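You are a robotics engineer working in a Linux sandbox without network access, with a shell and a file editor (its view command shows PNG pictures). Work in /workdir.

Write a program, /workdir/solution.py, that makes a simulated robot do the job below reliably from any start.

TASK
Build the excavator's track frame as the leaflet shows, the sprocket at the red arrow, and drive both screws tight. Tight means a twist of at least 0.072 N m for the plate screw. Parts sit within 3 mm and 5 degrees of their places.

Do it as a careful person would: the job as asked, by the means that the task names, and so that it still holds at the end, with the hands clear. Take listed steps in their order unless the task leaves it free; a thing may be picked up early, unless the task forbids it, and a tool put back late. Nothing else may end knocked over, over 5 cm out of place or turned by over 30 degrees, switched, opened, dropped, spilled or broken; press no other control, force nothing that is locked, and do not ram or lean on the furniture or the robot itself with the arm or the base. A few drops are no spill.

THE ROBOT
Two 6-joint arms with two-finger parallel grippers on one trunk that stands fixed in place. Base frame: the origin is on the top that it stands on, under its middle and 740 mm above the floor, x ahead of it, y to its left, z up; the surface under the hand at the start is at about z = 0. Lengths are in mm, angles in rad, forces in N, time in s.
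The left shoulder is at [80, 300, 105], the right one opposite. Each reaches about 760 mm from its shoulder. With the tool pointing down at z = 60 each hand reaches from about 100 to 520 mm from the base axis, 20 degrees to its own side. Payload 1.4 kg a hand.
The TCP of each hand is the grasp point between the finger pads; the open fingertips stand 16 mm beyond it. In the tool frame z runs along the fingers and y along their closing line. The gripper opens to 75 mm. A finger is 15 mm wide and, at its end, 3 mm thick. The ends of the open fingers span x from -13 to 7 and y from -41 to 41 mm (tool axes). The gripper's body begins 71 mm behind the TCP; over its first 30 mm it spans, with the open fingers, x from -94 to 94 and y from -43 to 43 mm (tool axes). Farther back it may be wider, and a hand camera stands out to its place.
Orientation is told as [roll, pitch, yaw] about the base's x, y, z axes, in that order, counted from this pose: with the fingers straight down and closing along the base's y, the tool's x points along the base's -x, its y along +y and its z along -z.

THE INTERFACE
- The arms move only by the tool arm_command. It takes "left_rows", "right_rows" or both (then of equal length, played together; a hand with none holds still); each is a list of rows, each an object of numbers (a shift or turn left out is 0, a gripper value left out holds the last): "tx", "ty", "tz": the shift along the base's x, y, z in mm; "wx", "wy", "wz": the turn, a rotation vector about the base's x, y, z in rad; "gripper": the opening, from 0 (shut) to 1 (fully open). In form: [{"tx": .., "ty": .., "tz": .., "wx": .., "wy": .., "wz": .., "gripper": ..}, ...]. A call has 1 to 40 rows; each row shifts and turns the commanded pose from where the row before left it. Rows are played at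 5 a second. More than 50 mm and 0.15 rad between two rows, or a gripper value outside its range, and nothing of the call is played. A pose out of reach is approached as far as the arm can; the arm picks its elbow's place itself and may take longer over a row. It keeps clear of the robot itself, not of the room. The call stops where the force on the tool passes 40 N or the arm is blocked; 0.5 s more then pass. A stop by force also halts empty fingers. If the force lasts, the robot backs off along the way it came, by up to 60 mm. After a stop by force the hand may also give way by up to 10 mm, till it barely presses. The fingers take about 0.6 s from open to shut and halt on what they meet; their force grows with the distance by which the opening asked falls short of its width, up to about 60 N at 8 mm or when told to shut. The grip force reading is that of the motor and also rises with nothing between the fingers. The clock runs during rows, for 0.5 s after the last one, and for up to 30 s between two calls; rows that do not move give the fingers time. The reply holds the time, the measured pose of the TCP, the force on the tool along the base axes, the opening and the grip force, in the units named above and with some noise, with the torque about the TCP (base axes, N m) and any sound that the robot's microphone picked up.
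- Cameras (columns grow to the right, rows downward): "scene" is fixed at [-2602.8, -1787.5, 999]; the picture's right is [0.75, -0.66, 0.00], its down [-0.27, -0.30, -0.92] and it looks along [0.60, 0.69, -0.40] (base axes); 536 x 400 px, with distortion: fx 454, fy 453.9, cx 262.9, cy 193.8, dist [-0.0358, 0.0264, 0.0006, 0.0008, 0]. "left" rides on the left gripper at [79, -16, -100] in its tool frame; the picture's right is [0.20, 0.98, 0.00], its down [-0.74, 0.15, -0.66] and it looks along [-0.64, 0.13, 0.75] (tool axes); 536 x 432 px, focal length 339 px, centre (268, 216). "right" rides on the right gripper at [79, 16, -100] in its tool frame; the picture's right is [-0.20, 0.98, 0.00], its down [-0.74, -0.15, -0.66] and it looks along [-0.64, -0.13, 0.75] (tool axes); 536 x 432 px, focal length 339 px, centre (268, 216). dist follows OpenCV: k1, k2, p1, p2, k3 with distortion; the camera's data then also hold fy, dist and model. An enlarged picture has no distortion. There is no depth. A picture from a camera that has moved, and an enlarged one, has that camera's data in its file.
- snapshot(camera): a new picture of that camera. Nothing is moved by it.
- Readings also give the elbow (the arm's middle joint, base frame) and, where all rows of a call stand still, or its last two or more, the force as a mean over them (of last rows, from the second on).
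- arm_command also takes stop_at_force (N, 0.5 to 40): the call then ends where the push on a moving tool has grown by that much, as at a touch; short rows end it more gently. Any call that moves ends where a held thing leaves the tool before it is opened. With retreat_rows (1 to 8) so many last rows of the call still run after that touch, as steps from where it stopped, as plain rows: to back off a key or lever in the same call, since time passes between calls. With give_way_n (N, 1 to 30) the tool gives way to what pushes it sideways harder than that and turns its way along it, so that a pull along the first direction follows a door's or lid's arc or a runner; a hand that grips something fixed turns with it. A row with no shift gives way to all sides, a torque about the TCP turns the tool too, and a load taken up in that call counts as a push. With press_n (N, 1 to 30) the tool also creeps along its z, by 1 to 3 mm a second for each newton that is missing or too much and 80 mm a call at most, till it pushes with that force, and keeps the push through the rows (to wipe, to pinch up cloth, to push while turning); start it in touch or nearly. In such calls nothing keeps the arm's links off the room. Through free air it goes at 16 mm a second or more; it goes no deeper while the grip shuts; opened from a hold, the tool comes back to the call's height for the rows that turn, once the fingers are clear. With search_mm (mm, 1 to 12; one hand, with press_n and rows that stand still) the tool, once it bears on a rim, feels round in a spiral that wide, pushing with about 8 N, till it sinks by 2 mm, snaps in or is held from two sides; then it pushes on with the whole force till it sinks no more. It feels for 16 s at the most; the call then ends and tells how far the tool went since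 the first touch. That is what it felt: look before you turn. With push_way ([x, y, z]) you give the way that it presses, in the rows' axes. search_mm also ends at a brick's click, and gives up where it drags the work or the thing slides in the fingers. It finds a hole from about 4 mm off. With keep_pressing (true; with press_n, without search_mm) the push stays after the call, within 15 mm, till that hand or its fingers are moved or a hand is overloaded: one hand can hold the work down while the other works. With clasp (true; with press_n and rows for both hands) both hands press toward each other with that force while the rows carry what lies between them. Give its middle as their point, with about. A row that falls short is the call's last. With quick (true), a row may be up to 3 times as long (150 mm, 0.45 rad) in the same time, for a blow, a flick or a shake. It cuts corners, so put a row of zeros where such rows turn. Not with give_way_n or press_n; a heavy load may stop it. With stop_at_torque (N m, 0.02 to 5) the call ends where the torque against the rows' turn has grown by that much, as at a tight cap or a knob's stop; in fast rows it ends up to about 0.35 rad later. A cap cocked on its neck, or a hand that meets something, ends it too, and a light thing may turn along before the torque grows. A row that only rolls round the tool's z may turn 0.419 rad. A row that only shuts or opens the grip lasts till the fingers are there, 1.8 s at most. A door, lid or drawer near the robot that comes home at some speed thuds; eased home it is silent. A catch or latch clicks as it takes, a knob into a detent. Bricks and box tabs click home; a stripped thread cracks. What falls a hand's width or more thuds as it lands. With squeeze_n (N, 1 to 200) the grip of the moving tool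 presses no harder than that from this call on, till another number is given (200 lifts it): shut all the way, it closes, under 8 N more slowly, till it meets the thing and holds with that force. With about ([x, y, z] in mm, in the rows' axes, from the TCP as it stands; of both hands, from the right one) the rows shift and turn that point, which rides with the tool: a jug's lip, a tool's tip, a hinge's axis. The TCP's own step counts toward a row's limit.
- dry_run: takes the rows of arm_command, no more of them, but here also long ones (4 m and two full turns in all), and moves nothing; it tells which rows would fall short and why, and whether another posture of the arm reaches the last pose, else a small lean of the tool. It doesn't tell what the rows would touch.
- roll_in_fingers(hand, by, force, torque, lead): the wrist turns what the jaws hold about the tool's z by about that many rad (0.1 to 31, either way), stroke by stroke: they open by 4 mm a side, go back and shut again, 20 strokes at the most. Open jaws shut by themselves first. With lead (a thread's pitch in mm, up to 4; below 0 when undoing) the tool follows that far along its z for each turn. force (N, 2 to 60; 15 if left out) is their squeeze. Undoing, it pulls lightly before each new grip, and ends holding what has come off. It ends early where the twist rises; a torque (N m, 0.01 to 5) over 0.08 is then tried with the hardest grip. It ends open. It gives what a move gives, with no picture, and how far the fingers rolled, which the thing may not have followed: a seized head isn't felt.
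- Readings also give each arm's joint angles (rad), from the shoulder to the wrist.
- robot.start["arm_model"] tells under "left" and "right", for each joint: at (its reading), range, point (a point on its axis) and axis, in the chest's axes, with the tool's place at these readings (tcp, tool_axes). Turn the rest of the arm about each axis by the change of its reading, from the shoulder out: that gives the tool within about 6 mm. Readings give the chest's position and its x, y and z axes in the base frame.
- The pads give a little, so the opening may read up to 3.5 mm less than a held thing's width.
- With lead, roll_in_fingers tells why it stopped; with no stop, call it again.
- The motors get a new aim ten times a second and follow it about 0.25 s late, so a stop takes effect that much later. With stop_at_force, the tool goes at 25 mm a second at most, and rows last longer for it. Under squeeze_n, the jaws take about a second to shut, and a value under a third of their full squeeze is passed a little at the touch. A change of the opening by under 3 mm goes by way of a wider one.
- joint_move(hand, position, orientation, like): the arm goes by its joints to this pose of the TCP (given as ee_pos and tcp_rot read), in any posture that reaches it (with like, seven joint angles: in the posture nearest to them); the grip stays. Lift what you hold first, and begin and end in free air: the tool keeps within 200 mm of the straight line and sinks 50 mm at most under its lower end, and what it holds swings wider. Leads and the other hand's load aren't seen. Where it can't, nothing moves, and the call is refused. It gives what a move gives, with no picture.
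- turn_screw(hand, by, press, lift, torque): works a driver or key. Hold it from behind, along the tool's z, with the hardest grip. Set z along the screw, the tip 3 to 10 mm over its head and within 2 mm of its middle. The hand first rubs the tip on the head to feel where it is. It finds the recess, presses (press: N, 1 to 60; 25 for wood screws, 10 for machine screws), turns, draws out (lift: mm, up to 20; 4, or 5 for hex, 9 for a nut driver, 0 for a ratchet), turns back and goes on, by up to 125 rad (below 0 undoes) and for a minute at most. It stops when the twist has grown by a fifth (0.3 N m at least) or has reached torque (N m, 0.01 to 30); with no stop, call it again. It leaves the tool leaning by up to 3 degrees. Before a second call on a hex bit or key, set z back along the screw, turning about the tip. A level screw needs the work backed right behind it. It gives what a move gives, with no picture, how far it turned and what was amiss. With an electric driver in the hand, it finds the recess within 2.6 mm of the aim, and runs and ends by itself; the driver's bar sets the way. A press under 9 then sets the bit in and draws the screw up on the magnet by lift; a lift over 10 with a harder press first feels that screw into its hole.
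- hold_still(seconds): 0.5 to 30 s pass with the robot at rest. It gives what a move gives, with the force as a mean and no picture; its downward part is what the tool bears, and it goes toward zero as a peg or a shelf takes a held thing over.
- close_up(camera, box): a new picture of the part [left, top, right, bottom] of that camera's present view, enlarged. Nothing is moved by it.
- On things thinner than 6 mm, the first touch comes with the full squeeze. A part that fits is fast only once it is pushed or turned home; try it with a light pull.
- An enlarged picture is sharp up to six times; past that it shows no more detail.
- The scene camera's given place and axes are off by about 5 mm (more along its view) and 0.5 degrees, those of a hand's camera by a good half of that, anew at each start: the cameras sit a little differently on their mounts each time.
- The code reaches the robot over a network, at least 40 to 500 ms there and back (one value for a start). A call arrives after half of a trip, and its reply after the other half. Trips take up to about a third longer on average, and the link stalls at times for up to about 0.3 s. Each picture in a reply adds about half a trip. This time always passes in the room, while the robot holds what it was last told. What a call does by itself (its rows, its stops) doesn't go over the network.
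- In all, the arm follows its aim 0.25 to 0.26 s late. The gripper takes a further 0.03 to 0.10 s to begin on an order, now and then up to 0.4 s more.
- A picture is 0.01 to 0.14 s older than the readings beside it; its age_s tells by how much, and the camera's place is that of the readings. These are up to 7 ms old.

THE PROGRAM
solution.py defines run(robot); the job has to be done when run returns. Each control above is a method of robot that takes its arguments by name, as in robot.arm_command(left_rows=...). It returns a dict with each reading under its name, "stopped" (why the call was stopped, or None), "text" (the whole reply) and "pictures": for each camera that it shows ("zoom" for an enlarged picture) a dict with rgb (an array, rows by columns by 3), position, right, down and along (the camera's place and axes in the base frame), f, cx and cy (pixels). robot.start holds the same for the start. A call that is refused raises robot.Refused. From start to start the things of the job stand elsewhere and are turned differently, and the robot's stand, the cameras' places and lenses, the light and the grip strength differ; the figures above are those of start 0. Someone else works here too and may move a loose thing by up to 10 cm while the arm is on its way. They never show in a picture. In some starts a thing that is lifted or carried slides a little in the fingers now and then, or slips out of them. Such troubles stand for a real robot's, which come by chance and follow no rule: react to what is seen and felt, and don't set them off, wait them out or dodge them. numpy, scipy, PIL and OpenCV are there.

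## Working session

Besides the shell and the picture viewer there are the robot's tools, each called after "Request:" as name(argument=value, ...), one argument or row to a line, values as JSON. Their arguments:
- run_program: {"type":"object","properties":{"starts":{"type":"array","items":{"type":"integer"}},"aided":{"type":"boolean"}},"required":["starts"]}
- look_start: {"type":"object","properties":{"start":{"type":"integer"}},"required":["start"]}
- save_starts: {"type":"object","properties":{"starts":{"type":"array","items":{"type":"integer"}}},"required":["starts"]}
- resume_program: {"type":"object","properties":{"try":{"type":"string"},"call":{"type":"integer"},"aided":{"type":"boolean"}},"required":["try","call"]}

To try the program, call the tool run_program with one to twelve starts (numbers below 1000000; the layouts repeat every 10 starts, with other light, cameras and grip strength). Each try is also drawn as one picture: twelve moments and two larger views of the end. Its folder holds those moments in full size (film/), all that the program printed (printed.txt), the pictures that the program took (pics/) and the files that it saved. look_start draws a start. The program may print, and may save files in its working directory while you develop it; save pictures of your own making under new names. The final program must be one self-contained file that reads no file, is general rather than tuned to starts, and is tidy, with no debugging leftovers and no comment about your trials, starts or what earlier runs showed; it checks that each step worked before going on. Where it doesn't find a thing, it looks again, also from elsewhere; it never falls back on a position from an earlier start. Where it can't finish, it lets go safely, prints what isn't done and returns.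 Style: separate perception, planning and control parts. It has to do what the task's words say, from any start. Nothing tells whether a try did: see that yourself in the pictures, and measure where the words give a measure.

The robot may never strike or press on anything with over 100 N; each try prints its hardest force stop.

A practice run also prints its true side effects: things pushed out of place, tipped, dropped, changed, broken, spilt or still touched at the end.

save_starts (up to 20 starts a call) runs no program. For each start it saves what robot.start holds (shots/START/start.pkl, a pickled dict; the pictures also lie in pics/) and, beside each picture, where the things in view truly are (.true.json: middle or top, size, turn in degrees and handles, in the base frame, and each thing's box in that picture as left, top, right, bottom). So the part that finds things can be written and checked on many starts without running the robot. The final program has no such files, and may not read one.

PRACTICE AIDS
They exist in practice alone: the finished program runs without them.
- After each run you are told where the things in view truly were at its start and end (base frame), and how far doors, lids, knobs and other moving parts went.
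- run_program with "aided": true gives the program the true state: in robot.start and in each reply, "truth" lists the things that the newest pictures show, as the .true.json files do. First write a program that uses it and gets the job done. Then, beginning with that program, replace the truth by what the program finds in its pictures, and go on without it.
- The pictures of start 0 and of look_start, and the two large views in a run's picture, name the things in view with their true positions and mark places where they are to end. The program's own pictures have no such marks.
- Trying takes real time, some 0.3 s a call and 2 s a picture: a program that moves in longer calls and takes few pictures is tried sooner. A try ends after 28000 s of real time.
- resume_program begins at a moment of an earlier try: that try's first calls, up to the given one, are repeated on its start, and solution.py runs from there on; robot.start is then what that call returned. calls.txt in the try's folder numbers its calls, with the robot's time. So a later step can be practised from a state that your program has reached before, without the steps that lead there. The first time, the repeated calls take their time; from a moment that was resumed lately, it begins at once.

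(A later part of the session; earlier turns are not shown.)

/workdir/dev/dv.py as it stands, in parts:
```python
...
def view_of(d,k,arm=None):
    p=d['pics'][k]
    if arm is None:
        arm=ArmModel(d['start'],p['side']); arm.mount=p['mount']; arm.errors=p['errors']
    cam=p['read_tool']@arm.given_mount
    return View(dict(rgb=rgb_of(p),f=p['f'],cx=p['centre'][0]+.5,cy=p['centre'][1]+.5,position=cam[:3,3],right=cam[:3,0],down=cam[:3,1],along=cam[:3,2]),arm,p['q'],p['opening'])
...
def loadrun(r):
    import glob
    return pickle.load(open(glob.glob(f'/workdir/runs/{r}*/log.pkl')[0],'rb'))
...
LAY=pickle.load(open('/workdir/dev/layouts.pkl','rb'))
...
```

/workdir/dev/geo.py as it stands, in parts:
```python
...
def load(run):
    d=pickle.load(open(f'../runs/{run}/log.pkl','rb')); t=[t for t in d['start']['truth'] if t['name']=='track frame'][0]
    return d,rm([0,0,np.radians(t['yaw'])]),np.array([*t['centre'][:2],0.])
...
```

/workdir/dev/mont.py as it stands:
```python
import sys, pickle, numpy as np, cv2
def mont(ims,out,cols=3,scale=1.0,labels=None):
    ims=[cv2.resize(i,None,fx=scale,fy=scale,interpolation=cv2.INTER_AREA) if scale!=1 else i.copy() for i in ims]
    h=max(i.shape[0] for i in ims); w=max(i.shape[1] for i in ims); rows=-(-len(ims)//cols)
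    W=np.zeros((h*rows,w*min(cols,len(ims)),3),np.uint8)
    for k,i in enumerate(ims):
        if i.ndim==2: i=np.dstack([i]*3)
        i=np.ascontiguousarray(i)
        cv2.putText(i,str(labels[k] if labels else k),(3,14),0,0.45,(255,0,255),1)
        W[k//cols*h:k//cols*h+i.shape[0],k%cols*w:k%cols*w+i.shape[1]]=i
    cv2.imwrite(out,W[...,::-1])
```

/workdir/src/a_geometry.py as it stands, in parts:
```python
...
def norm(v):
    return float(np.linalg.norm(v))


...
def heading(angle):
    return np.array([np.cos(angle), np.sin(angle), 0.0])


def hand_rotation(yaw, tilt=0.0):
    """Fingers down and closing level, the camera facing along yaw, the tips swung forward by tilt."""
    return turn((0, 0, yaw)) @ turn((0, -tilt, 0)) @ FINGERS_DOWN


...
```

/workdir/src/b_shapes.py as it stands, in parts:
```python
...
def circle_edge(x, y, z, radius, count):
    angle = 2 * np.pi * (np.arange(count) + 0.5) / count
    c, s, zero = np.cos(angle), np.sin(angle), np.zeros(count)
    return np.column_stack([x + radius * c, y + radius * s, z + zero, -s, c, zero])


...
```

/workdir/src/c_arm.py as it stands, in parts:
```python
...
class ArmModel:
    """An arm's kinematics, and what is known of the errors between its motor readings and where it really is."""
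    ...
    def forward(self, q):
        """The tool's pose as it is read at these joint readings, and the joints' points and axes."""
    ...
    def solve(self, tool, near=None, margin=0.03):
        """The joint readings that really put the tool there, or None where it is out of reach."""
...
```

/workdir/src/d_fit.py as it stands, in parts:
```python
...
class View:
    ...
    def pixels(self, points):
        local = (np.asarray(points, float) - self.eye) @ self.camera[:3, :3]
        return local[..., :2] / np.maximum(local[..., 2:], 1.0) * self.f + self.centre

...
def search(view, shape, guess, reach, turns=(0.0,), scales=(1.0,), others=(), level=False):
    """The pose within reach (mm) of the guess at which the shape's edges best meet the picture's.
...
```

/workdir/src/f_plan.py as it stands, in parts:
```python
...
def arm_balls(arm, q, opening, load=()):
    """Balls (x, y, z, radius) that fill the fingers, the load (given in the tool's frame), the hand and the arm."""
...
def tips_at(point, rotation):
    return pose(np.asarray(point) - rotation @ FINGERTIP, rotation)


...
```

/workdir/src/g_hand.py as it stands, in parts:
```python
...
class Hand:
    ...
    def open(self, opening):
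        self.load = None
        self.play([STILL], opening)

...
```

Request:
run_program(
  starts=[5],
)

```text
start 5: the program ran to its end; ended at 63 s after 216 calls; force stops 0; side effects: none; picture: runs/030_start5/film.png
truly, at the start (base frame, mm): track frame middle [35.0, -124.0, 18.0], turned 175.0 degrees; side plate middle [265.0, -63.0, 16.0], turned -93.0 degrees; plate screw middle [348.0, -279.0, 8.0], turned 124.0 degrees; plate screw middle [355.0, -380.0, 8.0], turned 179.0 degrees; track frame leaflet middle [499.0, -153.0, 133.0], turned -96.0 degrees; screw block middle [280.0, -295.0, 10.0], turned -90.0 degrees; box of shims middle [558.0, 247.0, 25.0], turned -88.0 degrees; box of track bolts middle [550.0, 383.0, 29.0], turned -89.0 degrees; electric cross screwdriver middle [207.0, -445.0, 159.0], turned -65.0 degrees; tool block middle [225.0, -482.0, 35.0], turned -65.0 degrees; cross screwdriver middle [243.0, -520.0, 101.0], turned -65.0 degrees
truly, at the end (base frame, mm): track frame middle [35.0, -124.0, 18.0], turned 175.0 degrees; track roller middle [316.0, 129.0, 12.0], turned 151.0 degrees; track roller middle [189.0, 206.0, 12.0], turned -93.0 degrees; side plate middle [265.0, -63.0, 16.0], turned -93.0 degrees; screw block middle [280.0, -295.0, 10.0], turned -90.0 degrees; electric cross screwdriver middle [207.0, -445.0, 159.0], turned -65.0 degrees; track frame leaflet middle [499.0, -153.0, 133.0], turned -96.0 degrees; cross screwdriver middle [243.0, -520.0, 101.0], turned -65.0 degrees; tool block middle [225.0, -482.0, 35.0], turned -65.0 degrees; box of track bolts middle [550.0, 383.0, 29.0], turned -89.0 degrees
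15 110 self  0.75  1.20  1.30  self  self  0.90  0.75  self 
15 130 1.15  1.20  1.40  1.70  self  self  1.15  1.10  0.85 
15 150 1.75   ok    ok    ok   self  self   ok    ok   1.25 
15 170  ok    ok    ok   1.85  1.75  1.70  1.65   ok    ok  
15 190  ok   2.00  1.90  1.70  1.60  1.65  1.55  1.60   ok  
15 210 2.10  1.95  1.80  1.70  1.55  1.45  1.50  1.45   ok  
15 230 1.50  1.70  1.70  1.65  1.55  1.45  1.40  1.40  1.55 
40 110 self  1.05  1.20  1.30  self  self  1.00  0.95  self 
40 130 1.35  1.35  1.45   ok   self  self  1.30  1.30  1.20 
40 150  ok    ok    ok    ok    ok    ok    ok    ok    ok  
40 170  ok    ok    ok   1.90  1.80  1.70   ok    ok    ok  
40 190  ok    ok   1.95  1.80  1.80  1.70  1.65   ok    ok  
40 210  ok   2.00  1.85  1.70  1.60  1.55  1.55  1.60   ok  
40 230 1.55  1.95  1.80  1.70  1.60  1.50  1.50  1.45  1.60 
75 110  ok    ok    ok    ok   self   ok    ok    ok    ok  
75 130  ok    ok    ok    ok    ok    ok    ok    ok    ok  
75 150  ok    ok    ok    ok    ok    ok    ok    ok    ok  
75 170  ok    ok    ok   1.95  1.85  1.75   ok    ok    ok  
75 190  ok    ok   2.00  1.85  1.80  1.75  1.65   ok    ok  
75 210  ok   2.00  1.95  1.80  1.65  1.65  1.60  1.65   ok  
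75 230 1.60  2.00  1.90  1.75  1.65  1.55  1.55  1.50  1.65 
150 110   -     -     -     -     -     -     -     -     -  
150 130   -     -     -     -     -     -     -     -     -  
150 150   -     -     -     -     -     -     -     -     -  
150 170   -     -     -    ok    ok    ok     -     -     -  
150 190   -     -   2.10  2.00  1.90  1.80  1.80    -     -  
150 210   -   2.10  2.05  1.90  1.75  1.80  1.75  1.75    -  
150 230 2.10  2.10  2.00  1.85  1.75  1.65  1.70  1.75  1.75 
250 110   -     -     -     -     -     -     -     -     -  
250 130   -     -     -     -     -     -     -     -     -  
250 150   -     -     -     -     -     -     -     -     -  
250 170   -     -     -     -     -     -     -     -     -  
250 190   -     -     -     -     -     -     -     -     -  
250 210   -     -     -     -     -     -     -     -     -  
250 230   -     -     -     -     -     -     -     -     -
```

```bash
cd /workdir/dev; cat > t22.py <<'E'
from dv import *
import re,collections
from scipy.optimize import least_squares
d=loadrun('029'); arm=ArmModel(d['start'],'right'); arm.errors=np.zeros(30)
Q=[];kind=[];src=[]
for run,out in (('a',d['out']),('b',loadrun('030')['out'])):
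  for o in out:
    m=re.search(r'\(row (\d+): ',o['txt'])
    n=int(m.group(1))-1 if m else len(o['qs'])
    if m and n<=4: continue
    if m: Q.append(o['qs'][n]*0.5+0.5*o['qs'][n-1]); kind.append(1); src.append(run)
    for k in range(n-2,3,-2): Q.append(o['qs'][k]); kind.append(0); src.append(run)
kind=np.array(kind); src=np.array(src); F=[arm.forward(q) for q in Q]; T=np.array([f[0] for f in F]); P=np.array([f[1] for f in F]); AX=np.array([f[2] for f in F])
Q=np.array(Q)
B=np.array([arm_balls(arm,q,30) for q in Q])
gm=np.hypot(B[...,0],B[...,1])-B[...,3]
for i in np.where((kind==0)&(gm.min(1)<5))[0][::3]: k=gm[i].argmin(); print('free',src[i],k,B[i,k].round(),Q[i])
for i in sorted(np.where((kind==1)&(src=='b')&(Q[:,0]>1.2))[0],key=lambda i:gm[i].argmin()):
    k=gm[i].argmin(); print(k,round(gm[i,k]),B[i,k].round(),Q[i],end=' | ' if i%2 else '\n')
pickle.dump((Q,kind,src,T,P,B),open('self.pkl','wb'))
E
python t22.py
```

```text
free a 27 [ 19.  -8. 150.  23.] [1.49 0.17 1.87 1.39 1.5  0.25]
free a 31 [  5.   1. 161.  23.] [1.51 0.33 1.68 1.43 1.49 0.26]
free a 27 [  7.   1. 135.  23.] [1.55 0.08 2.02 1.04 1.57 0.12]
free a 27 [-10. -23. 225.  23.] [ 1.69 -0.15  1.88  1.41  1.57  0.8 ]
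free a 31 [ 16. -16. 170.  23.] [ 1.49 -0.    1.96  1.18  1.57  0.58]
free a 28 [ 17. -19. 225.  23.] [ 1.81 -0.2   1.92  1.42  1.57 -1.63]
free a 27 [  5. -27. 135.  23.] [ 1.56 -0.06  2.16  1.04  1.57  0.29]
free a 36 [-16. -23. 171.  26.] [ 2.18 -0.08  2.02  1.23  1.27 -1.67]
free a 44 [-11. -21. 312.  38.] [ 1.82 -0.09  1.83  1.4   1.57  1.29]
free a 31 [ -9.  11. 225.  23.] [1.58 0.24 1.48 1.43 1.57 0.11]
free a 27 [ -4.   5. 225.  23.] [1.58 0.07 1.67 1.4  1.57 0.11]
free a 31 [ 19. -20. 105.  23.] [ 1.54 -0.07  2.3   0.91  1.57  1.16]
free a 31 [-11.  12. 225.  23.] [ 1.61  0.29  1.41  1.44  1.57 -0.08]
free a 27 [-14.   6. 225.  23.] [ 1.61  0.13  1.61  1.41  1.57 -0.08]
free a 36 [ -6.  -3. 134.  26.] [ 2.2   0.13  2.09  0.92  1.57 -1.39]
free a 31 [ 28.  -2. 170.  23.] [ 1.58 -0.12  2.08  1.19  1.57  1.55]
free a 36 [-14.   5. 254.  26.] [1.42 0.02 1.73 1.4  1.57 1.8 ]
free a 37 [ -4. -11. 254.  26.] [ 1.39 -0.14  1.87  1.41  1.57  1.77]
free a 36 [ 17.   1. 199.  26.] [1.31 0.05 1.91 1.18 1.57 1.66]
free a 37 [ 21. -15. 199.  26.] [ 1.28 -0.11  2.07  1.19  1.57  1.63]
free a 44 [ -9. -20. 322.  38.] [ 1.81 -0.12  1.84  1.29  1.84  1.12]
free b 27 [ 25. -11. 110.  23.] [ 1.56 -0.05  2.26  0.93  1.57  0.76]
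free b 27 [  8. -22. 135.  23.] [ 1.7  -0.15  2.25  1.05  1.57  1.2 ]
free b 27 [ 16.  -0. 135.  23.] [ 1.67 -0.08  2.18  1.04  1.57  1.22]
free b 27 [ 18.   3. 135.  23.] [1.53 0.03 2.07 1.04 1.57 0.38]
free b 44 [ 25. -29. 257.  38.] [ 1.7  -0.14  2.09  1.19  1.57 -0.  ]
free b 44 [ 22. -23. 257.  38.] [ 1.71 -0.11  2.07  1.19  1.57  0.76]
free b 27 [ 19. -17. 170.  23.] [ 1.52 -0.07  2.03  1.18  1.57  0.37]
free b 31 [ -2. -12. 170.  23.] [ 1.62 -0.11  2.06  1.19  1.57  1.22]
free b 27 [  3.   0. 170.  23.] [1.58 0.   1.96 1.18 1.57 0.38]
free b 44 [ -6. -38. 332.  38.] [ 1.82 -0.15  1.8   1.49  1.57  0.37]
free b 44 [ 25. -29. 332.  38.] [ 1.7  -0.13  1.79  1.49  1.57 -0.  ]
free b 44 [ -5. -28. 332.  38.] [ 1.81 -0.11  1.77  1.49  1.57  0.76]
free b 44 [ 16. -13. 332.  38.] [ 1.72 -0.07  1.73  1.48  1.57  0.37]
free b 44 [ 37.  -7. 332.  38.] [ 1.65 -0.06  1.72  1.48  1.57 -0.  ]
free b 44 [ -2. -27. 332.  38.] [ 1.79 -0.11  1.77  1.49  1.57 -0.76]
free b 27 [ 10. -24. 245.  23.] [ 1.81 -0.19  1.83  1.5   1.57  1.71]
free b 44 [ -9. -28. 332.  38.] [ 1.82 -0.11  1.76  1.48  1.57  1.22]
free b 44 [  2.  -6. 332.  38.] [ 1.77 -0.04  1.7   1.48  1.57  0.77]
free b 44 [ 27.   8. 332.  38.] [1.68 0.   1.66 1.48 1.57 0.38]
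free b 27 [  4. -17. 245.  23.] [ 1.55  0.02  1.65  1.48  1.57 -0.  ]
free b 24 [ -4.  -4. 245.  23.] [ 1.83 -0.11  1.76  1.48  1.57 -1.22]
free b 24 [ -4. -27. 245.  23.] [ 1.74 -0.19  1.83  1.5   1.57 -1.71]
24 90 [ 60. -96. 110.  23.] [ 1.52 -0.47  2.56  1.05  1.57 -1.6 ] | 24 21 [ 18. -40. 110.  23.] [ 1.79 -0.2   2.39  0.95  1.57 -1.18]
24 2 [  3. -25. 110.  23.] [ 1.72 -0.13  2.33  0.94  1.57 -1.71] | 24 107 [  62. -115.  135.   23.] [ 1.52 -0.59  2.51  1.22  1.57 -1.55]
24 4 [ 18. -20. 135.  23.] [ 1.77 -0.15  2.25  1.05  1.57 -1.2 ] | 24 0 [  4. -22. 170.  23.] [ 1.82 -0.18  2.13  1.2   1.57 -1.2 ]
24 12 [  3. -35. 245.  23.] [ 1.93 -0.19  1.83  1.5   1.57 -0.74] | 24 -5 [ 13. -13. 245.  23.] [ 1.87 -0.11  1.77  1.49  1.57 -0.76]
27 22 [ -5. -45. 110.  23.] [ 1.76 -0.2   2.39  0.95  1.57  1.18] | 27 18 [ -0. -41. 110.  23.] [ 1.59 -0.09  2.29  0.94  1.57  0.37]
27 23 [ -1. -46. 110.  23.] [ 1.87 -0.21  2.39  0.96  1.57  1.69]
27 0 [  1. -23. 110.  23.] [ 1.73 -0.12  2.32  0.94  1.57  1.2 ] | 27 -8 [  3. -15. 110.  23.] [ 1.63 -0.05  2.26  0.93  1.57  0.76]
27 -2 [ -3. -21. 110.  23.] [ 1.6  -0.01  2.22  0.93  1.57  0.37]
27 14 [ 10. -35. 110.  23.] [ 1.52  0.01  2.2   0.93  1.57 -0.  ] | 27 40 [ 16. -61. 110.  23.] [ 1.5  -0.01  2.22  0.93  1.57 -0.37]
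27 -12 [ 10.   2. 110.  23.] [1.55 0.07 2.14 0.93 1.57 0.38]
27 -4 [ 11. -15. 110.  23.] [ 1.52  0.08  2.13  0.94  1.57 -0.  ]
27 22 [ 19. -41. 110.  23.] [ 1.5   0.07  2.14  0.93  1.57 -0.38] | 27 6 [-13. -26. 135.  23.] [ 1.78 -0.15  2.25  1.05  1.57  1.2 ]
27 -2 [-11. -18. 135.  23.] [ 1.68 -0.08  2.18  1.04  1.57  0.76]
27 -2 [ -3. -21. 135.  23.] [ 1.6  -0.04  2.15  1.04  1.57  0.37]
27 15 [ -3. -38. 135.  23.] [ 1.57 -0.03  2.13  1.04  1.57 -0.  ] | 27 -16 [ -6.  -4. 135.  23.] [ 1.74 -0.08  2.18  1.04  1.57  1.22]
27 -18 [ -1.   5. 135.  23.] [ 1.64 -0.01  2.11  1.04  1.57  0.77] | 27 -18 [ -5.  -1. 135.  23.] [1.6  0.03 2.07 1.04 1.57 0.38] | 27 -5 [ -3. -18. 135.  23.] [ 1.57  0.05  2.06  1.04  1.57 -0.  ]
27 21 [  6. -44. 135.  23.] [ 1.55  0.03  2.07  1.04  1.57 -0.38]
27 6 [-13. -26. 170.  23.] [ 1.78 -0.18  2.13  1.2   1.57  1.2 ] | 27 -3 [-19.  -5. 170.  23.] [1.65 0.   1.96 1.18 1.57 0.38] | 27 5 [-17. -22. 170.  23.] [ 1.62  0.02  1.94  1.18  1.57 -0.  ]
27 7 [-11. -28. 245.  23.] [ 1.88 -0.19  1.83  1.5   1.57  1.71]
28 6 [ 24. -16. 135.  23.] [ 1.77 -0.16  2.25  1.05  1.57 -1.71]
28 -2 [ 10. -19. 170.  23.] [ 1.82 -0.19  2.13  1.2   1.57 -1.71] | 28 10 [ 13. -30. 245.  23.] [ 1.92 -0.18  1.83  1.5   1.57 -1.2 ] | 28 -9 [ 10. -10. 245.  23.] [ 1.91 -0.11  1.76  1.48  1.57 -1.22]
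28 8 [-18. -25. 245.  23.] [ 1.92 -0.19  1.83  1.5   1.57 -1.71] | 31 90 [ 64. -93. 110.  23.] [ 1.43 -0.47  2.56  1.05  1.57  1.6 ]
31 12 [ 35.  -7. 110.  23.] [ 1.49 -0.04  2.25  0.93  1.57  1.22]
31 -7 [  4. -16. 110.  23.] [1.54 0.03 2.18 0.93 1.57 0.77] | 31 103 [  62. -110.  135.   23.] [ 1.21 -0.41  2.43  1.13  1.57  0.68]
32 38 [ 62. -24. 123.  28.] [ 1.51  0.03  2.18  0.93  1.57 -0.77] | 37 7 [ 19. -27. 139.  26.] [ 1.28 -0.13  2.33  0.94  1.57  1.71] | 37 4 [  5. -29. 164.  26.] [ 1.33 -0.16  2.25  1.05  1.57  1.71] | 37 7 [ -9. -32. 199.  26.] [ 1.38 -0.19  2.13  1.2   1.57  1.71]
44 71 [ 62. -90. 197.  38.] [ 1.56 -0.34  2.48  1.    1.57  0.34] | 44 111 [ 106. -105.  197.   38.] [ 1.34 -0.38  2.51  1.01  1.57 -0.68]
44 114 [  95. -119.  197.   38.] [ 1.38 -0.46  2.56  1.05  1.57 -1.09] | 44 19 [ 19. -53. 197.  38.] [ 1.73 -0.17  2.36  0.95  1.57  0.36] | 44 16 [ 21. -49. 197.  38.] [ 1.72 -0.15  2.35  0.95  1.57 -0.  ] | 44 18 [ 12. -55. 197.  38.] [ 1.77 -0.17  2.36  0.95  1.57 -0.36]
44 28 [  6. -66. 197.  38.] [ 1.8  -0.21  2.39  0.96  1.57 -0.73] | 44 10 [ 22. -43. 197.  38.] [ 1.72 -0.13  2.33  0.94  1.57  0.74] | 44 26 [ 59. -26. 197.  38.] [ 1.57 -0.07  2.28  0.94  1.57 -0.  ] | 44 2 [ 23. -32. 197.  38.] [ 1.71 -0.09  2.29  0.94  1.57 -0.37] | 44 14 [ 31. -42. 197.  38.] [ 1.68 -0.13  2.33  0.94  1.57 -0.74] | 44 13 [ 47. -21. 197.  38.] [ 1.62 -0.05  2.26  0.93  1.57 -0.76]
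44 23 [ 47. -39. 197.  38.] [ 1.62 -0.12  2.32  0.94  1.57 -1.2 ] | 44 29 [ 64. -19. 197.  38.] [ 1.56 -0.04  2.25  0.93  1.57 -1.22] | 44 140 [ 122. -130.  222.   38.] [ 1.22 -0.5   2.47  1.17  1.57 -0.65] | 44 140 [ 107. -142.  222.   38.] [ 1.28 -0.58  2.51  1.21  1.57 -1.05] | 44 88 [  76. -100.  222.   38.] [ 1.49 -0.41  2.43  1.13  1.57 -0.68]
44 92 [  58. -116.  222.   38.] [ 1.58 -0.49  2.47  1.16  1.57 -1.09] | 44 18 [  7. -56. 222.  38.] [ 1.78 -0.2   2.28  1.06  1.57  0.36]
44 14 [  9. -52. 222.  38.] [ 1.77 -0.19  2.27  1.06  1.57 -0.  ] | 44 18 [ 12. -55. 222.  38.] [ 1.77 -0.2   2.28  1.06  1.57 -0.36] | 44 8 [  9. -45. 222.  38.] [ 1.77 -0.16  2.25  1.05  1.57  0.74]
44 4 [ 27. -32. 222.  38.] [ 1.69 -0.12  2.22  1.05  1.57  0.37] | 44 -6 [  5. -32. 222.  38.] [ 1.77 -0.11  2.2   1.04  1.57 -0.  ] | 44 -2 [ 10. -35. 222.  38.] [ 1.76 -0.12  2.22  1.05  1.57 -0.37] | 44 8 [  6. -46. 222.  38.] [ 1.78 -0.16  2.25  1.05  1.57 -0.74]
44 14 [ 51. -10. 222.  38.] [ 1.6  -0.04  2.15  1.04  1.57 -0.37] | 44 1 [ 33. -22. 222.  38.] [ 1.67 -0.08  2.18  1.04  1.57 -0.76]
44 11 [ 49.  -1. 222.  38.] [ 1.61 -0.01  2.11  1.04  1.57 -0.77] | 44 16 [ 50. -19. 222.  38.] [ 1.61 -0.08  2.18  1.04  1.57 -1.22]
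44 21 [ -5. -58. 257.  38.] [ 1.83 -0.23  2.16  1.21  1.57  0.36]
44 17 [ -4. -54. 257.  38.] [ 1.82 -0.21  2.15  1.2   1.57 -0.  ] | 44 19 [ -1. -57. 257.  38.] [ 1.82 -0.23  2.16  1.21  1.57 -0.36] | 44 10 [ -3. -48. 257.  38.] [ 1.82 -0.19  2.13  1.2   1.57  0.74]
44 -1 [ 14. -34. 257.  38.] [ 1.74 -0.15  2.1   1.19  1.57  0.37]
44 -6 [  5. -32. 257.  38.] [ 1.77 -0.14  2.09  1.19  1.57 -0.  ]
44 0 [ -3. -37. 257.  38.] [ 1.81 -0.15  2.1   1.19  1.57 -0.37]
44 8 [  6. -46. 257.  38.] [ 1.78 -0.19  2.13  1.2   1.57 -0.74] | 44 -11 [  2. -27. 257.  38.] [ 1.78 -0.11  2.07  1.19  1.57  0.76] | 44 -12 [ 23. -12. 257.  38.] [ 1.7  -0.07  2.03  1.18  1.57  0.37]
44 7 [ 44.  -7. 257.  38.] [ 1.62 -0.06  2.02  1.18  1.57 -0.  ]
44 -13 [ 22. -12. 257.  38.] [ 1.7  -0.07  2.03  1.18  1.57 -0.37]
44 -8 [ 19. -24. 257.  38.] [ 1.72 -0.11  2.07  1.19  1.57 -0.76]
44 -12 [ -2. -26. 257.  38.] [ 1.79 -0.11  2.06  1.19  1.57  1.22]
44 -28 [  9.  -5. 257.  38.] [ 1.74 -0.04  2.    1.18  1.57  0.77]
44 15 [ 52.  10. 257.  38.] [ 1.6   0.    1.96  1.18  1.57 -0.38]
44 -4 [ 34.  -2. 257.  38.] [ 1.66 -0.04  2.    1.18  1.57 -0.77] | 44 3 [ 36. -20. 257.  38.] [ 1.66 -0.11  2.06  1.19  1.57 -1.22]
44 25 [-28. -56. 332.  38.] [ 1.92 -0.19  1.83  1.5   1.57  0.74] | 44 12 [-25. -44. 332.  38.] [ 1.89 -0.15  1.8   1.49  1.57  0.37]
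44 7 [-22. -39. 332.  38.] [ 1.87 -0.13  1.79  1.49  1.57 -0.  ]
44 6 [-16. -41. 332.  38.] [ 1.86 -0.15  1.8   1.49  1.57 -0.37] | 44 16 [-19. -51. 332.  38.] [ 1.88 -0.18  1.83  1.5   1.57  1.2 ] | 44 4 [-25. -34. 332.  38.] [ 1.88 -0.11  1.77  1.49  1.57  0.76]
44 -20 [ -5. -17. 332.  38.] [ 1.8  -0.07  1.73  1.48  1.57  0.37]
44 -20 [ 15. -10. 332.  38.] [ 1.72 -0.06  1.72  1.48  1.57 -0.  ] | 44 -9 [-20. -21. 332.  38.] [ 1.85 -0.07  1.73  1.48  1.57 -0.37]
44 7 [-29. -34. 332.  38.] [ 1.89 -0.11  1.76  1.48  1.57  1.22] | 44 -15 [-20. -12. 332.  38.] [ 1.84 -0.04  1.7   1.48  1.57  0.77]
44 -32 [  4.   5. 332.  38.] [1.75 0.   1.66 1.48 1.57 0.38]
44 -23 [ 12.  10. 332.  38.] [ 1.72  0.02  1.65  1.48  1.57 -0.  ]
44 -15 [ 21.   8. 332.  38.] [ 1.7   0.    1.66  1.48  1.57 -0.38] | 44 -24 [-10.  -9. 332.  38.] [ 1.81 -0.04  1.7   1.48  1.57 -0.77] | 
```

```bash
cd /workdir/dev; cat > t23.py <<'E'
from dv import *
from mont import mont
d=loadrun('027_start15'); ims=[]
for k in (4,5,7,80,81,82):
    v=view_of(d,k); im=v.rgb.copy()
    for z,c in ((0,(255,0,0)),(70,(255,255,0)),(150,(0,255,0)),(250,(0,255,255))):
        r=52 if z<100 else 25
        P=circle_edge(0,0,z,r,40)[:,:3]
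        for u,p in zip(v.pixels(P),P):
            if (p-v.eye)@v.camera[:3,2]>20: cv2.circle(im,tuple(np.round(u).astype(int)),1,c,-1)
    ims.append(im); print(k,v.eye)
mont(ims,'/tmp/a.png',3,1.0,[str(k) for k in (4,5,7,80,81,82)])
E
python t23.py
```

```text
4 [190.12 -72.13 460.61]
5 [ 78.82 -34.44 461.61]
7 [  12.17 -137.11  232.42]
80 [279.57 159.16 464.55]
81 [187.56  72.3  466.36]
82 [ 75.19  38.4  465.53]
```

View /tmp/a.png

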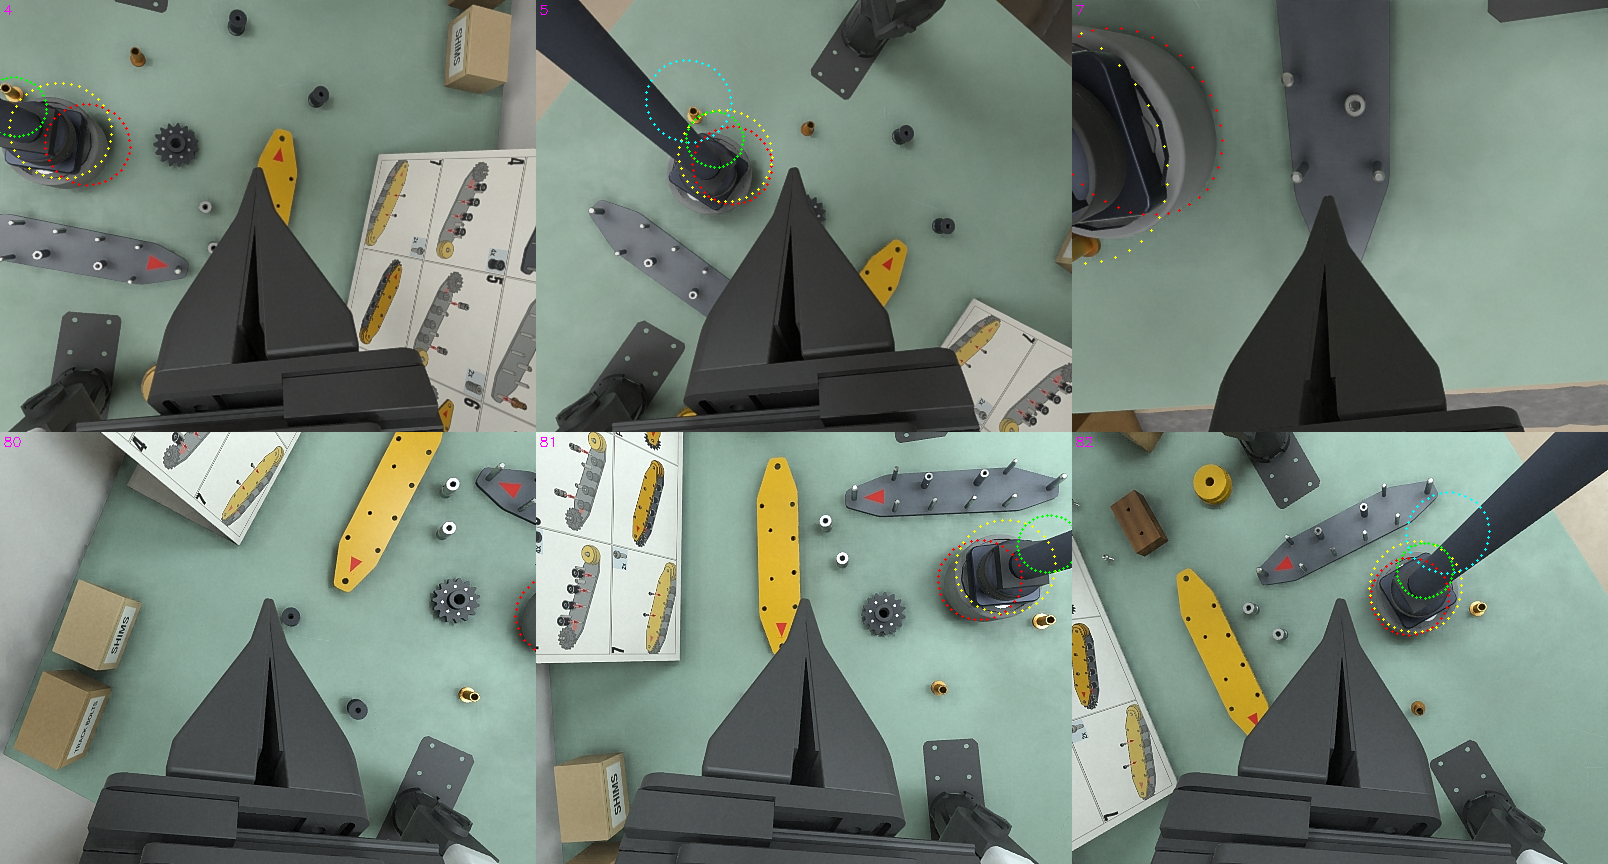

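```bash
cd /workdir/dev; cat > t24.py <<'E'
from dv import *
import collections
from scipy.optimize import least_squares
Q,kind,src,T,P,B=pickle.load(open('self.pkl','rb')); base=np.array([60,-299.8,0])
def seg(c,a,b):
    a=np.broadcast_to(a,(len(c),3)); b=np.broadcast_to(b,(len(c),3))
    ab=(b-a)[:,None]; t=np.clip(((c-a[:,None])*ab).sum(2)/(ab**2).sum(2),0,1)
    return np.linalg.norm(c-a[:,None]-t[...,None]*ab,axis=2)
def parts(x):
    b=B.copy()
    cam=np.array([[x[10],x[11],x[12]],[x[13],x[14],x[15]]]); b[:,36:38,:3]=np.einsum('nij,kj->nki',T[:,:3,:3],cam)+T[:,None,:3,3]; b[:,36:38,3]=x[16]
    b[:,[24,27,28,31],3]+=x[17]; b[:,44,3]+=x[18]
    c,r=b[...,:3],b[...,3]; own=np.where(np.arange(45)<38,0,500)
    d=np.maximum(np.abs(c-base)-(35,100,3),0)
    return np.array([seg(c,(x[0],0,100),(x[1],0,400))-x[2]-r, seg(c,(x[9],0,0),(x[9],0,x[3]))-x[4]-r, seg(c,P[:,1],P[:,2])-x[5]-r+own, seg(c,base,base+x[6]*UP)-x[7]-r+own, np.linalg.norm(d,axis=2)-x[8]-r+own])
def gap(x): return parts(x).min((0,2))
x0=np.array([-20,-60,25,50,50,30,60,45,20,0, 76,-14,-108,76,14,-108,26,0,0.])
def res(x):
    g=gap(x); return np.r_[np.where(kind>0,g,np.minimum(g,0)),0.1*(x-x0)]
r=least_squares(res,x0,loss='soft_l1',f_scale=3); x=r.x; print(x); g=gap(x)
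G=parts(x); which=G.min(2).argmin(0)
for w in range(5):
    m=(kind==1)&(which==w)
    if m.any(): print(w,m.sum(),np.percentile(g[m],[0,5,25,50,75,95,100]),'free',np.percentile(g[(kind==0)&(which==w)],[0,1,5,25]))
for i in np.where((kind>0)&(abs(g)>12))[0]: print(src[i],round(g[i]),Q[i],T[i,:3,3],[int(a) for a in np.unravel_index(G[:,i].argmin(),(5,G.shape[2]))])
E
python t24.py
```

```text
[  -0.06 -105.88   27.29   76.24   34.64   46.8    59.81   50.93   18.25   14.15  102.76    9.99 -119.33   90.77   43.33 -136.59   -3.2   -41.32    5.77]
0 131 [-15.79 -12.6   -3.8    1.35   4.6   12.02  14.72] free [-8.48 -2.29  5.68 19.24]
1 28 [-9.82 -9.52 -4.11 -0.12  7.92 16.09 17.88] free [-5.13  0.18  6.64 31.19]
2 155 [-17.06  -7.83  -2.95   0.38   2.99  15.11  30.29] free [-11.19   2.46   5.34  24.81]
3 4 [-5.03 -4.35 -1.63  0.39  4.92 13.67 15.85] free [5.33 5.47 6.02 8.81]
4 42 [-13.57 -11.61  -3.51   1.89  16.16  20.63  24.66] free [-10.39  -0.99  10.28  28.68]
a -17 [-0.18 -0.99  2.66  1.11  2.06  0.9 ] [ 156.26 -365.84   53.21] [2, 35]
a 14 [ 1.25 -0.61  2.5   1.21  1.87  1.44] [ 106.15 -185.2    55.31] [2, 11]
a 17 [ 0.83 -0.55  2.49  1.19  1.57  1.22] [ 108.27 -185.05   56.03] [2, 11]
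a -14 [ 1.53  0.22  2.3   1.19  1.77 -0.3 ] [ 109.33 -193.8    23.22] [4, 12]
a 16 [-1.26  0.04  2.37  1.31  1.38  0.28] [ 124.7  -359.64   53.22] [3, 1]
a 19 [ 1.03 -0.11  2.31  1.22  1.44  0.43] [  88.24 -175.08   55.31] [4, 0]
a 25 [ 1.35 -0.33  2.6   1.01  1.84 -1.1 ] [ 163.72 -209.47   25.3 ] [4, 20]
a -17 [-0.41 -1.    2.66  1.11  2.06  0.89] [ 138.85 -385.84   53.21] [2, 35]
a 18 [-1.75 -0.3   2.45  1.21  1.36  0.77] [ 106.05 -408.83   55.3 ] [4, 0]
a 17 [-1.38  0.11  2.29  1.32  1.39  0.27] [ 117.7  -385.22   53.22] [4, 0]
a 19 [ 1.27 -0.7   2.73  0.72  2.03  0.82] [ 150.84 -160.7    23.23] [2, 35]
a 20 [ 1.22 -0.37  2.62  1.03  1.84 -1.08] [ 171.28 -231.71   25.3 ] [2, 30]
a 21 [ 1.59 -0.68  2.53  1.07  1.78  0.74] [  63.04 -171.92   55.32] [2, 35]
a 20 [ 1.54 -0.52  2.48  1.18  1.57 -1.24] [ 105.21 -176.33   56.03] [4, 12]
a 20 [ 1.28 -0.51  2.46  1.28  1.28 -1.87] [  90.82 -170.91   55.31] [4, 13]
a 17 [-1.82  0.03  2.37  1.26  1.25  0.52] [ 108.14 -409.6    53.21] [4, 0]
a 30 [-1.37 -0.42  2.62  0.5   1.16 -0.7 ] [ 143.51 -505.51   23.24] [2, 37]
a 15 [ 2.12 -0.08  2.34  0.92  2.17  1.64] [ -5.23 -81.85  23.22] [0, 26]
a 17 [ 1.59 -0.1   2.33  0.92  1.57  0.05] [  54.08 -119.4    26.03] [1, 32]
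a -14 [ 1.83 -0.05  1.79  1.4   1.57  1.3 ] [-43.84 -71.84 146.02] [0, 44]
a -12 [ 2.24 -0.04  1.98  1.28  1.28 -1.85] [-101.73 -107.08   90.31] [0, 36]
a 14 [ 1.59 -0.01  1.97  1.18  1.57 -0.54] [ 77.16 -70.94  91.02] [0, 32]
a 18 [ 2.2  -0.07  2.39  0.84  1.87 -1.52] [  6.2  -71.19  25.3 ] [1, 1]
a -13 [ 1.81 -0.08  1.8   1.29  1.84  1.11] [  3.77 -43.55 145.31] [0, 23]
b 13 [ 1.17 -0.57  2.61  1.11  1.57 -1.55] [ 148.21 -204.31   31.  ] [2, 26]
b 14 [ 1.43 -0.47  2.56  1.05  1.57  1.6 ] [  36.96 -151.58   31.  ] [4, 0]
b 13 [ 1.57 -0.07  2.28  0.94  1.57 -0.  ] [  59.2 -109.8   31. ] [1, 26]
b 14 [ 1.5  -0.01  2.22  0.93  1.57 -0.37] [ 90.51 -92.03  31.  ] [1, 26]
b 15 [ 1.62 -0.12  2.32  0.94  1.57 -1.2 ] [ 90.51 -92.03  31.  ] [0, 44]
b 12 [ 1.56 -0.04  2.25  0.93  1.57 -1.22] [104.75 -74.19  31.  ] [1, 32]
b 15 [ 0.93 -0.5   2.47  1.17  1.57  0.65] [ 102.41 -198.3    56.  ] [2, 11]
b 18 [ 1.15 -0.46  2.45  1.15  1.57  0.32] [  92.07 -194.58   56.  ] [2, 36]
b 14 [ 1.22 -0.5   2.47  1.17  1.57 -0.65] [ 121.73 -208.75   56.  ] [2, 37]
b 16 [ 0.98 -0.59  2.51  1.22  1.57  1.56] [  91.63 -173.71   56.  ] [2, 10]
b 20 [ 1.02 -0.49  2.47  1.16  1.57  1.09] [  91.63 -173.71   56.  ] [4, 0]
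b 21 [ 1.21 -0.41  2.43  1.13  1.57  0.68] [  78.89 -171.18   56.  ] [4, 1]
b 21 [ 1.49 -0.41  2.43  1.13  1.57 -0.68] [  97.9  -175.45   56.  ] [4, 13]
b 20 [ 1.58 -0.49  2.47  1.16  1.57 -1.09] [  97.9  -175.45   56.  ] [4, 13]
b 16 [ 1.52 -0.59  2.51  1.22  1.57 -1.55] [ 110.12 -179.85   56.  ] [2, 22]
b -16 [ 1.77 -0.11  2.2   1.04  1.57 -0.  ] [  21.47 -113.75   56.  ] [0, 44]
b -15 [ 1.74 -0.08  2.18  1.04  1.57  1.22] [-19.77 -84.08  56.  ] [0, 44]
b 13 [ 1.61 -0.08  2.18  1.04  1.57 -1.22] [ 93.41 -72.24  56.  ] [0, 32]
b -15 [ 1.79 -0.11  2.06  1.19  1.57  1.22] [-30.46 -88.33  91.  ] [0, 44]
b -14 [ 1.74 -0.04  2.    1.18  1.57  0.77] [ -8.89 -80.36  91.  ] [0, 26]
b 15 [ 1.66 -0.11  2.06  1.19  1.57 -1.22] [ 82.   -70.85  91.  ] [0, 32]
b 14 [ 1.72 -0.06  1.72  1.48  1.57 -0.  ] [ 27.75 -92.29 166.  ] [0, 26]
b 12 [ 1.7   0.    1.66  1.48  1.57 -0.38] [ 47.54 -70.14 166.  ] [0, 26]
b -13 [ 1.91 -0.11  1.76  1.48  1.57 -1.22] [ 24.67 -72.53 166.  ] [0, 44]
```

```bash
cd /workdir/dev; cat > t25.py <<'E'
from dv import *
d=loadrun('029'); arm=ArmModel(d['start'],'right'); arm.errors=np.zeros(30)
print(arm.low,arm.high)
for r,z in ((132,85),(135,90),(135,100)): print(arm.solve(tips_at(arm.base+r*heading(0)+z*UP,hand_rotation(0))))
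print(arm.forward(FOLDED)[0][:3,3])
for k in (3,6):
  for t in LAY[k]:
    if 'screw' in t['name']: print(k,t['name'],t['centre'],t.get('foot_top_z'))
E
python t25.py; grep -h "" ../runs/024_start20/printed.txt | cut -c1-200 | head -40; ls ../runs/024_start20; head -5 ../runs/024_start20/calls.txt
```

```text
[-2.58 -1.54  0.03 -1.54  0.03 -2.06] [3.02 2.06 3.05 1.54 3.11 2.06]
[-0.   -0.37  2.22  1.29  1.57 -0.  ]
[-0.   -0.36  2.19  1.31  1.57 -0.  ]
[-0.   -0.36  2.16  1.35  1.57 -0.  ]
[ 276.24 -299.77  267.32]
3 plate screw [482.0, -324.0, 20.0] [12.0, 28.0]
3 screw block [482.0, -304.0, 10.0] [0.0, 19.0]
3 electric cross screwdriver [506.0, -421.0, 159.0] [92.0, 226.0]
3 cross screwdriver [532.0, -500.0, 101.0] [6.0, 196.0]
3 plate screw [511.0, -208.0, 8.0] [0.0, 16.0]
3 electric cross screwdriver shaft [507.0, -421.0, 55.0] None
6 plate screw [430.0, -268.0, 20.0] [12.0, 28.0]
6 plate screw [477.0, -241.0, 8.0] [0.0, 16.0]
6 screw block [428.0, -288.0, 10.0] [0.0, 19.0]
6 electric cross screwdriver [553.0, -360.0, 159.0] [92.0, 226.0]
6 electric cross screwdriver shaft [554.0, -360.0, 55.0] None
6 cross screwdriver [529.0, -440.0, 101.0] [6.0, 196.0]
  ! right 860.5 stopped in row 18 (right hand): the torque grew by the amount asked; the commanded pose is now the measured one ['stopped in row 18 (right hand): the torque grew by the amount asked; t
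checkpoint rolled 158
grip [-0.02, -0.12, 0.0] [-1.7 -0.9  0.1] screw 152.0 plate -96.0 [249.0, -178.0, 31.0]
0 [-0.01, -0.12, 0.22] [0.3 0.9 0.9] screw 151.0 plate -96.0 [249.0, -178.0, 31.0]
1 [0.09, 0.07, 0.25] [-0.1 -0.3  0.9] screw 149.0 plate -96.0 [249.0, -178.0, 31.0]
2 [0.05, -0.14, 0.18] [-4.7 -1.4  0.3] screw 147.0 plate -96.0 [249.0, -178.0, 31.0]
3 [0.16, -0.01, 0.26] [-3.  -2.7 -0.3] screw 145.0 plate -96.0 [249.0, -178.0, 31.0]
4 [0.16, -0.09, 0.2] [-4.4 -2.7  0.1] screw 143.0 plate -96.0 [249.0, -178.0, 31.0]
5 [-0.02, 0.12, 0.26] [3.  3.2 0.9] screw 142.0 plate -96.0 [249.0, -178.0, 31.0]
6 [-0.14, 0.03, 0.24] [2.1 3.8 1.9] screw 140.0 plate -96.0 [249.0, -178.0, 31.0]
7 [0.14, -0.08, 0.21] [3.7 1.5 1.8] screw 138.0 plate -96.0 [249.0, -178.0, 31.0]
8 [0.11, 0.07, 0.27] [3.8 0.8 2.1] screw 137.0 plate -96.0 [249.0, -178.0, 31.0]
9 [-0.13, -0.07, 0.28] [4.1 3.7 1.2] screw 136.0 plate -96.0 [249.0, -178.0, 31.0]
10 [-0.11, -0.08, 0.29] [4.  4.3 1.5] screw 136.0 plate -96.0 [249.0, -178.0, 31.0]
11 [0.0, 0.17, 0.25] [5.1 3.2 0.9] screw 135.0 plate -96.0 [249.0, -178.0, 31.0]
12 [-0.1, -0.03, 0.26] [2.7 3.7 1.6] screw 135.0 plate -96.0 [249.0, -178.0, 31.0]
13 [0.05, -0.18, 0.15] [2.8 1.  3. ] screw 135.0 plate -96.0 [249.0, -178.0, 31.0]
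open [0.04, 0.05, 0.04] [ 0.3  0.8 -2.4] screw 135.0 plate -96.0 [249.0, -178.0, 31.0]
grip [-0.04, 0.02, 0.02] [2.6 2.7 3.7] screw 135.0 plate -96.0 [249.0, -178.0, 31.0]
0 [-0.04, 0.11, 0.18] [3.3 2.4 2.1] screw 134.0 plate -96.0 [249.0, -178.0, 31.0]
1 [0.07, -0.09, 0.2] [-3.8 -1.1  1.9] screw 134.0 plate -96.0 [249.0, -178.0, 31.0]
2 [0.1, -0.01, 0.18] [-2.3 -2.  -0.9] screw 134.0 plate -96.0 [249.0, -178.0, 31.0]
3 [0.03, 0.08, 0.17] [3.4 1.4 0. ] screw 134.0 plate -96.0 [249.0, -178.0, 31.0]
4 [-0.01, -0.05, 0.16] [3.9 2.8 0.7] screw 133.0 plate -96.0 [249.0, -178.0, 31.0]
5 [0.07, 0.0, 0.21] [-2.4 -0.8  0.2] screw 133.0 plate -96.0 [249.0, -178.0, 31.0]
6 [0.12, -0.11, 0.14] [-3.1 -0.7  0. ] screw 133.0 plate -96.0 [249.0, -178.0, 31.0]
7 [-0.13, 0.07, 0.2] [3.5 3.5 2.9] screw 133.0 plate -96.0 [249.0, -178.0, 31.0]
8 [0.02, -0.16, 0.22] [-1.   1.3 -0.2] screw 133.0 plate -96.0 [249.0, -178.0, 31.0]
9 [-0.04, 0.07, 0.26] [4.  2.4 1.9] screw 132.0 plate -96.0 [249.0, -178.0, 31.0]
10 [-0.07, -0.13, 0.15] [-0.9  1.6 -0.5] screw 131.0 plate -96.0 [249.0, -178.0, 31.0]
11 [0.02, 0.13, 0.26] [5.2 2.3 1.4] screw 131.0 plate -96.0 [249.0, -178.0, 31.0]
12 [0.08, -0.01, 0.25] [-1.4 -0.2  0.1] screw 130.0 plate -96.0 [249.0, -178.0, 31.0]
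13 [-0.05, -0.1, 0.23] [2.8 2.1 0.8] screw 130.0 plate -96.0 [249.0, -178.0, 31.0]
open [0.01, 0.0, 0.05] [ 1.3  0.2 -2. ] screw 130.0 plate -96.0 [249.0, -178.0, 31.0]
calls.txt
ck_rolled.pkl
film
film.png
log.pkl
pics
printed.txt
solution.py
1 4.9 s arm_command
2 6.1 s hold_still
3 6.3 s close_up
4 10.4 s arm_command
5 11.6 s hold_still
```

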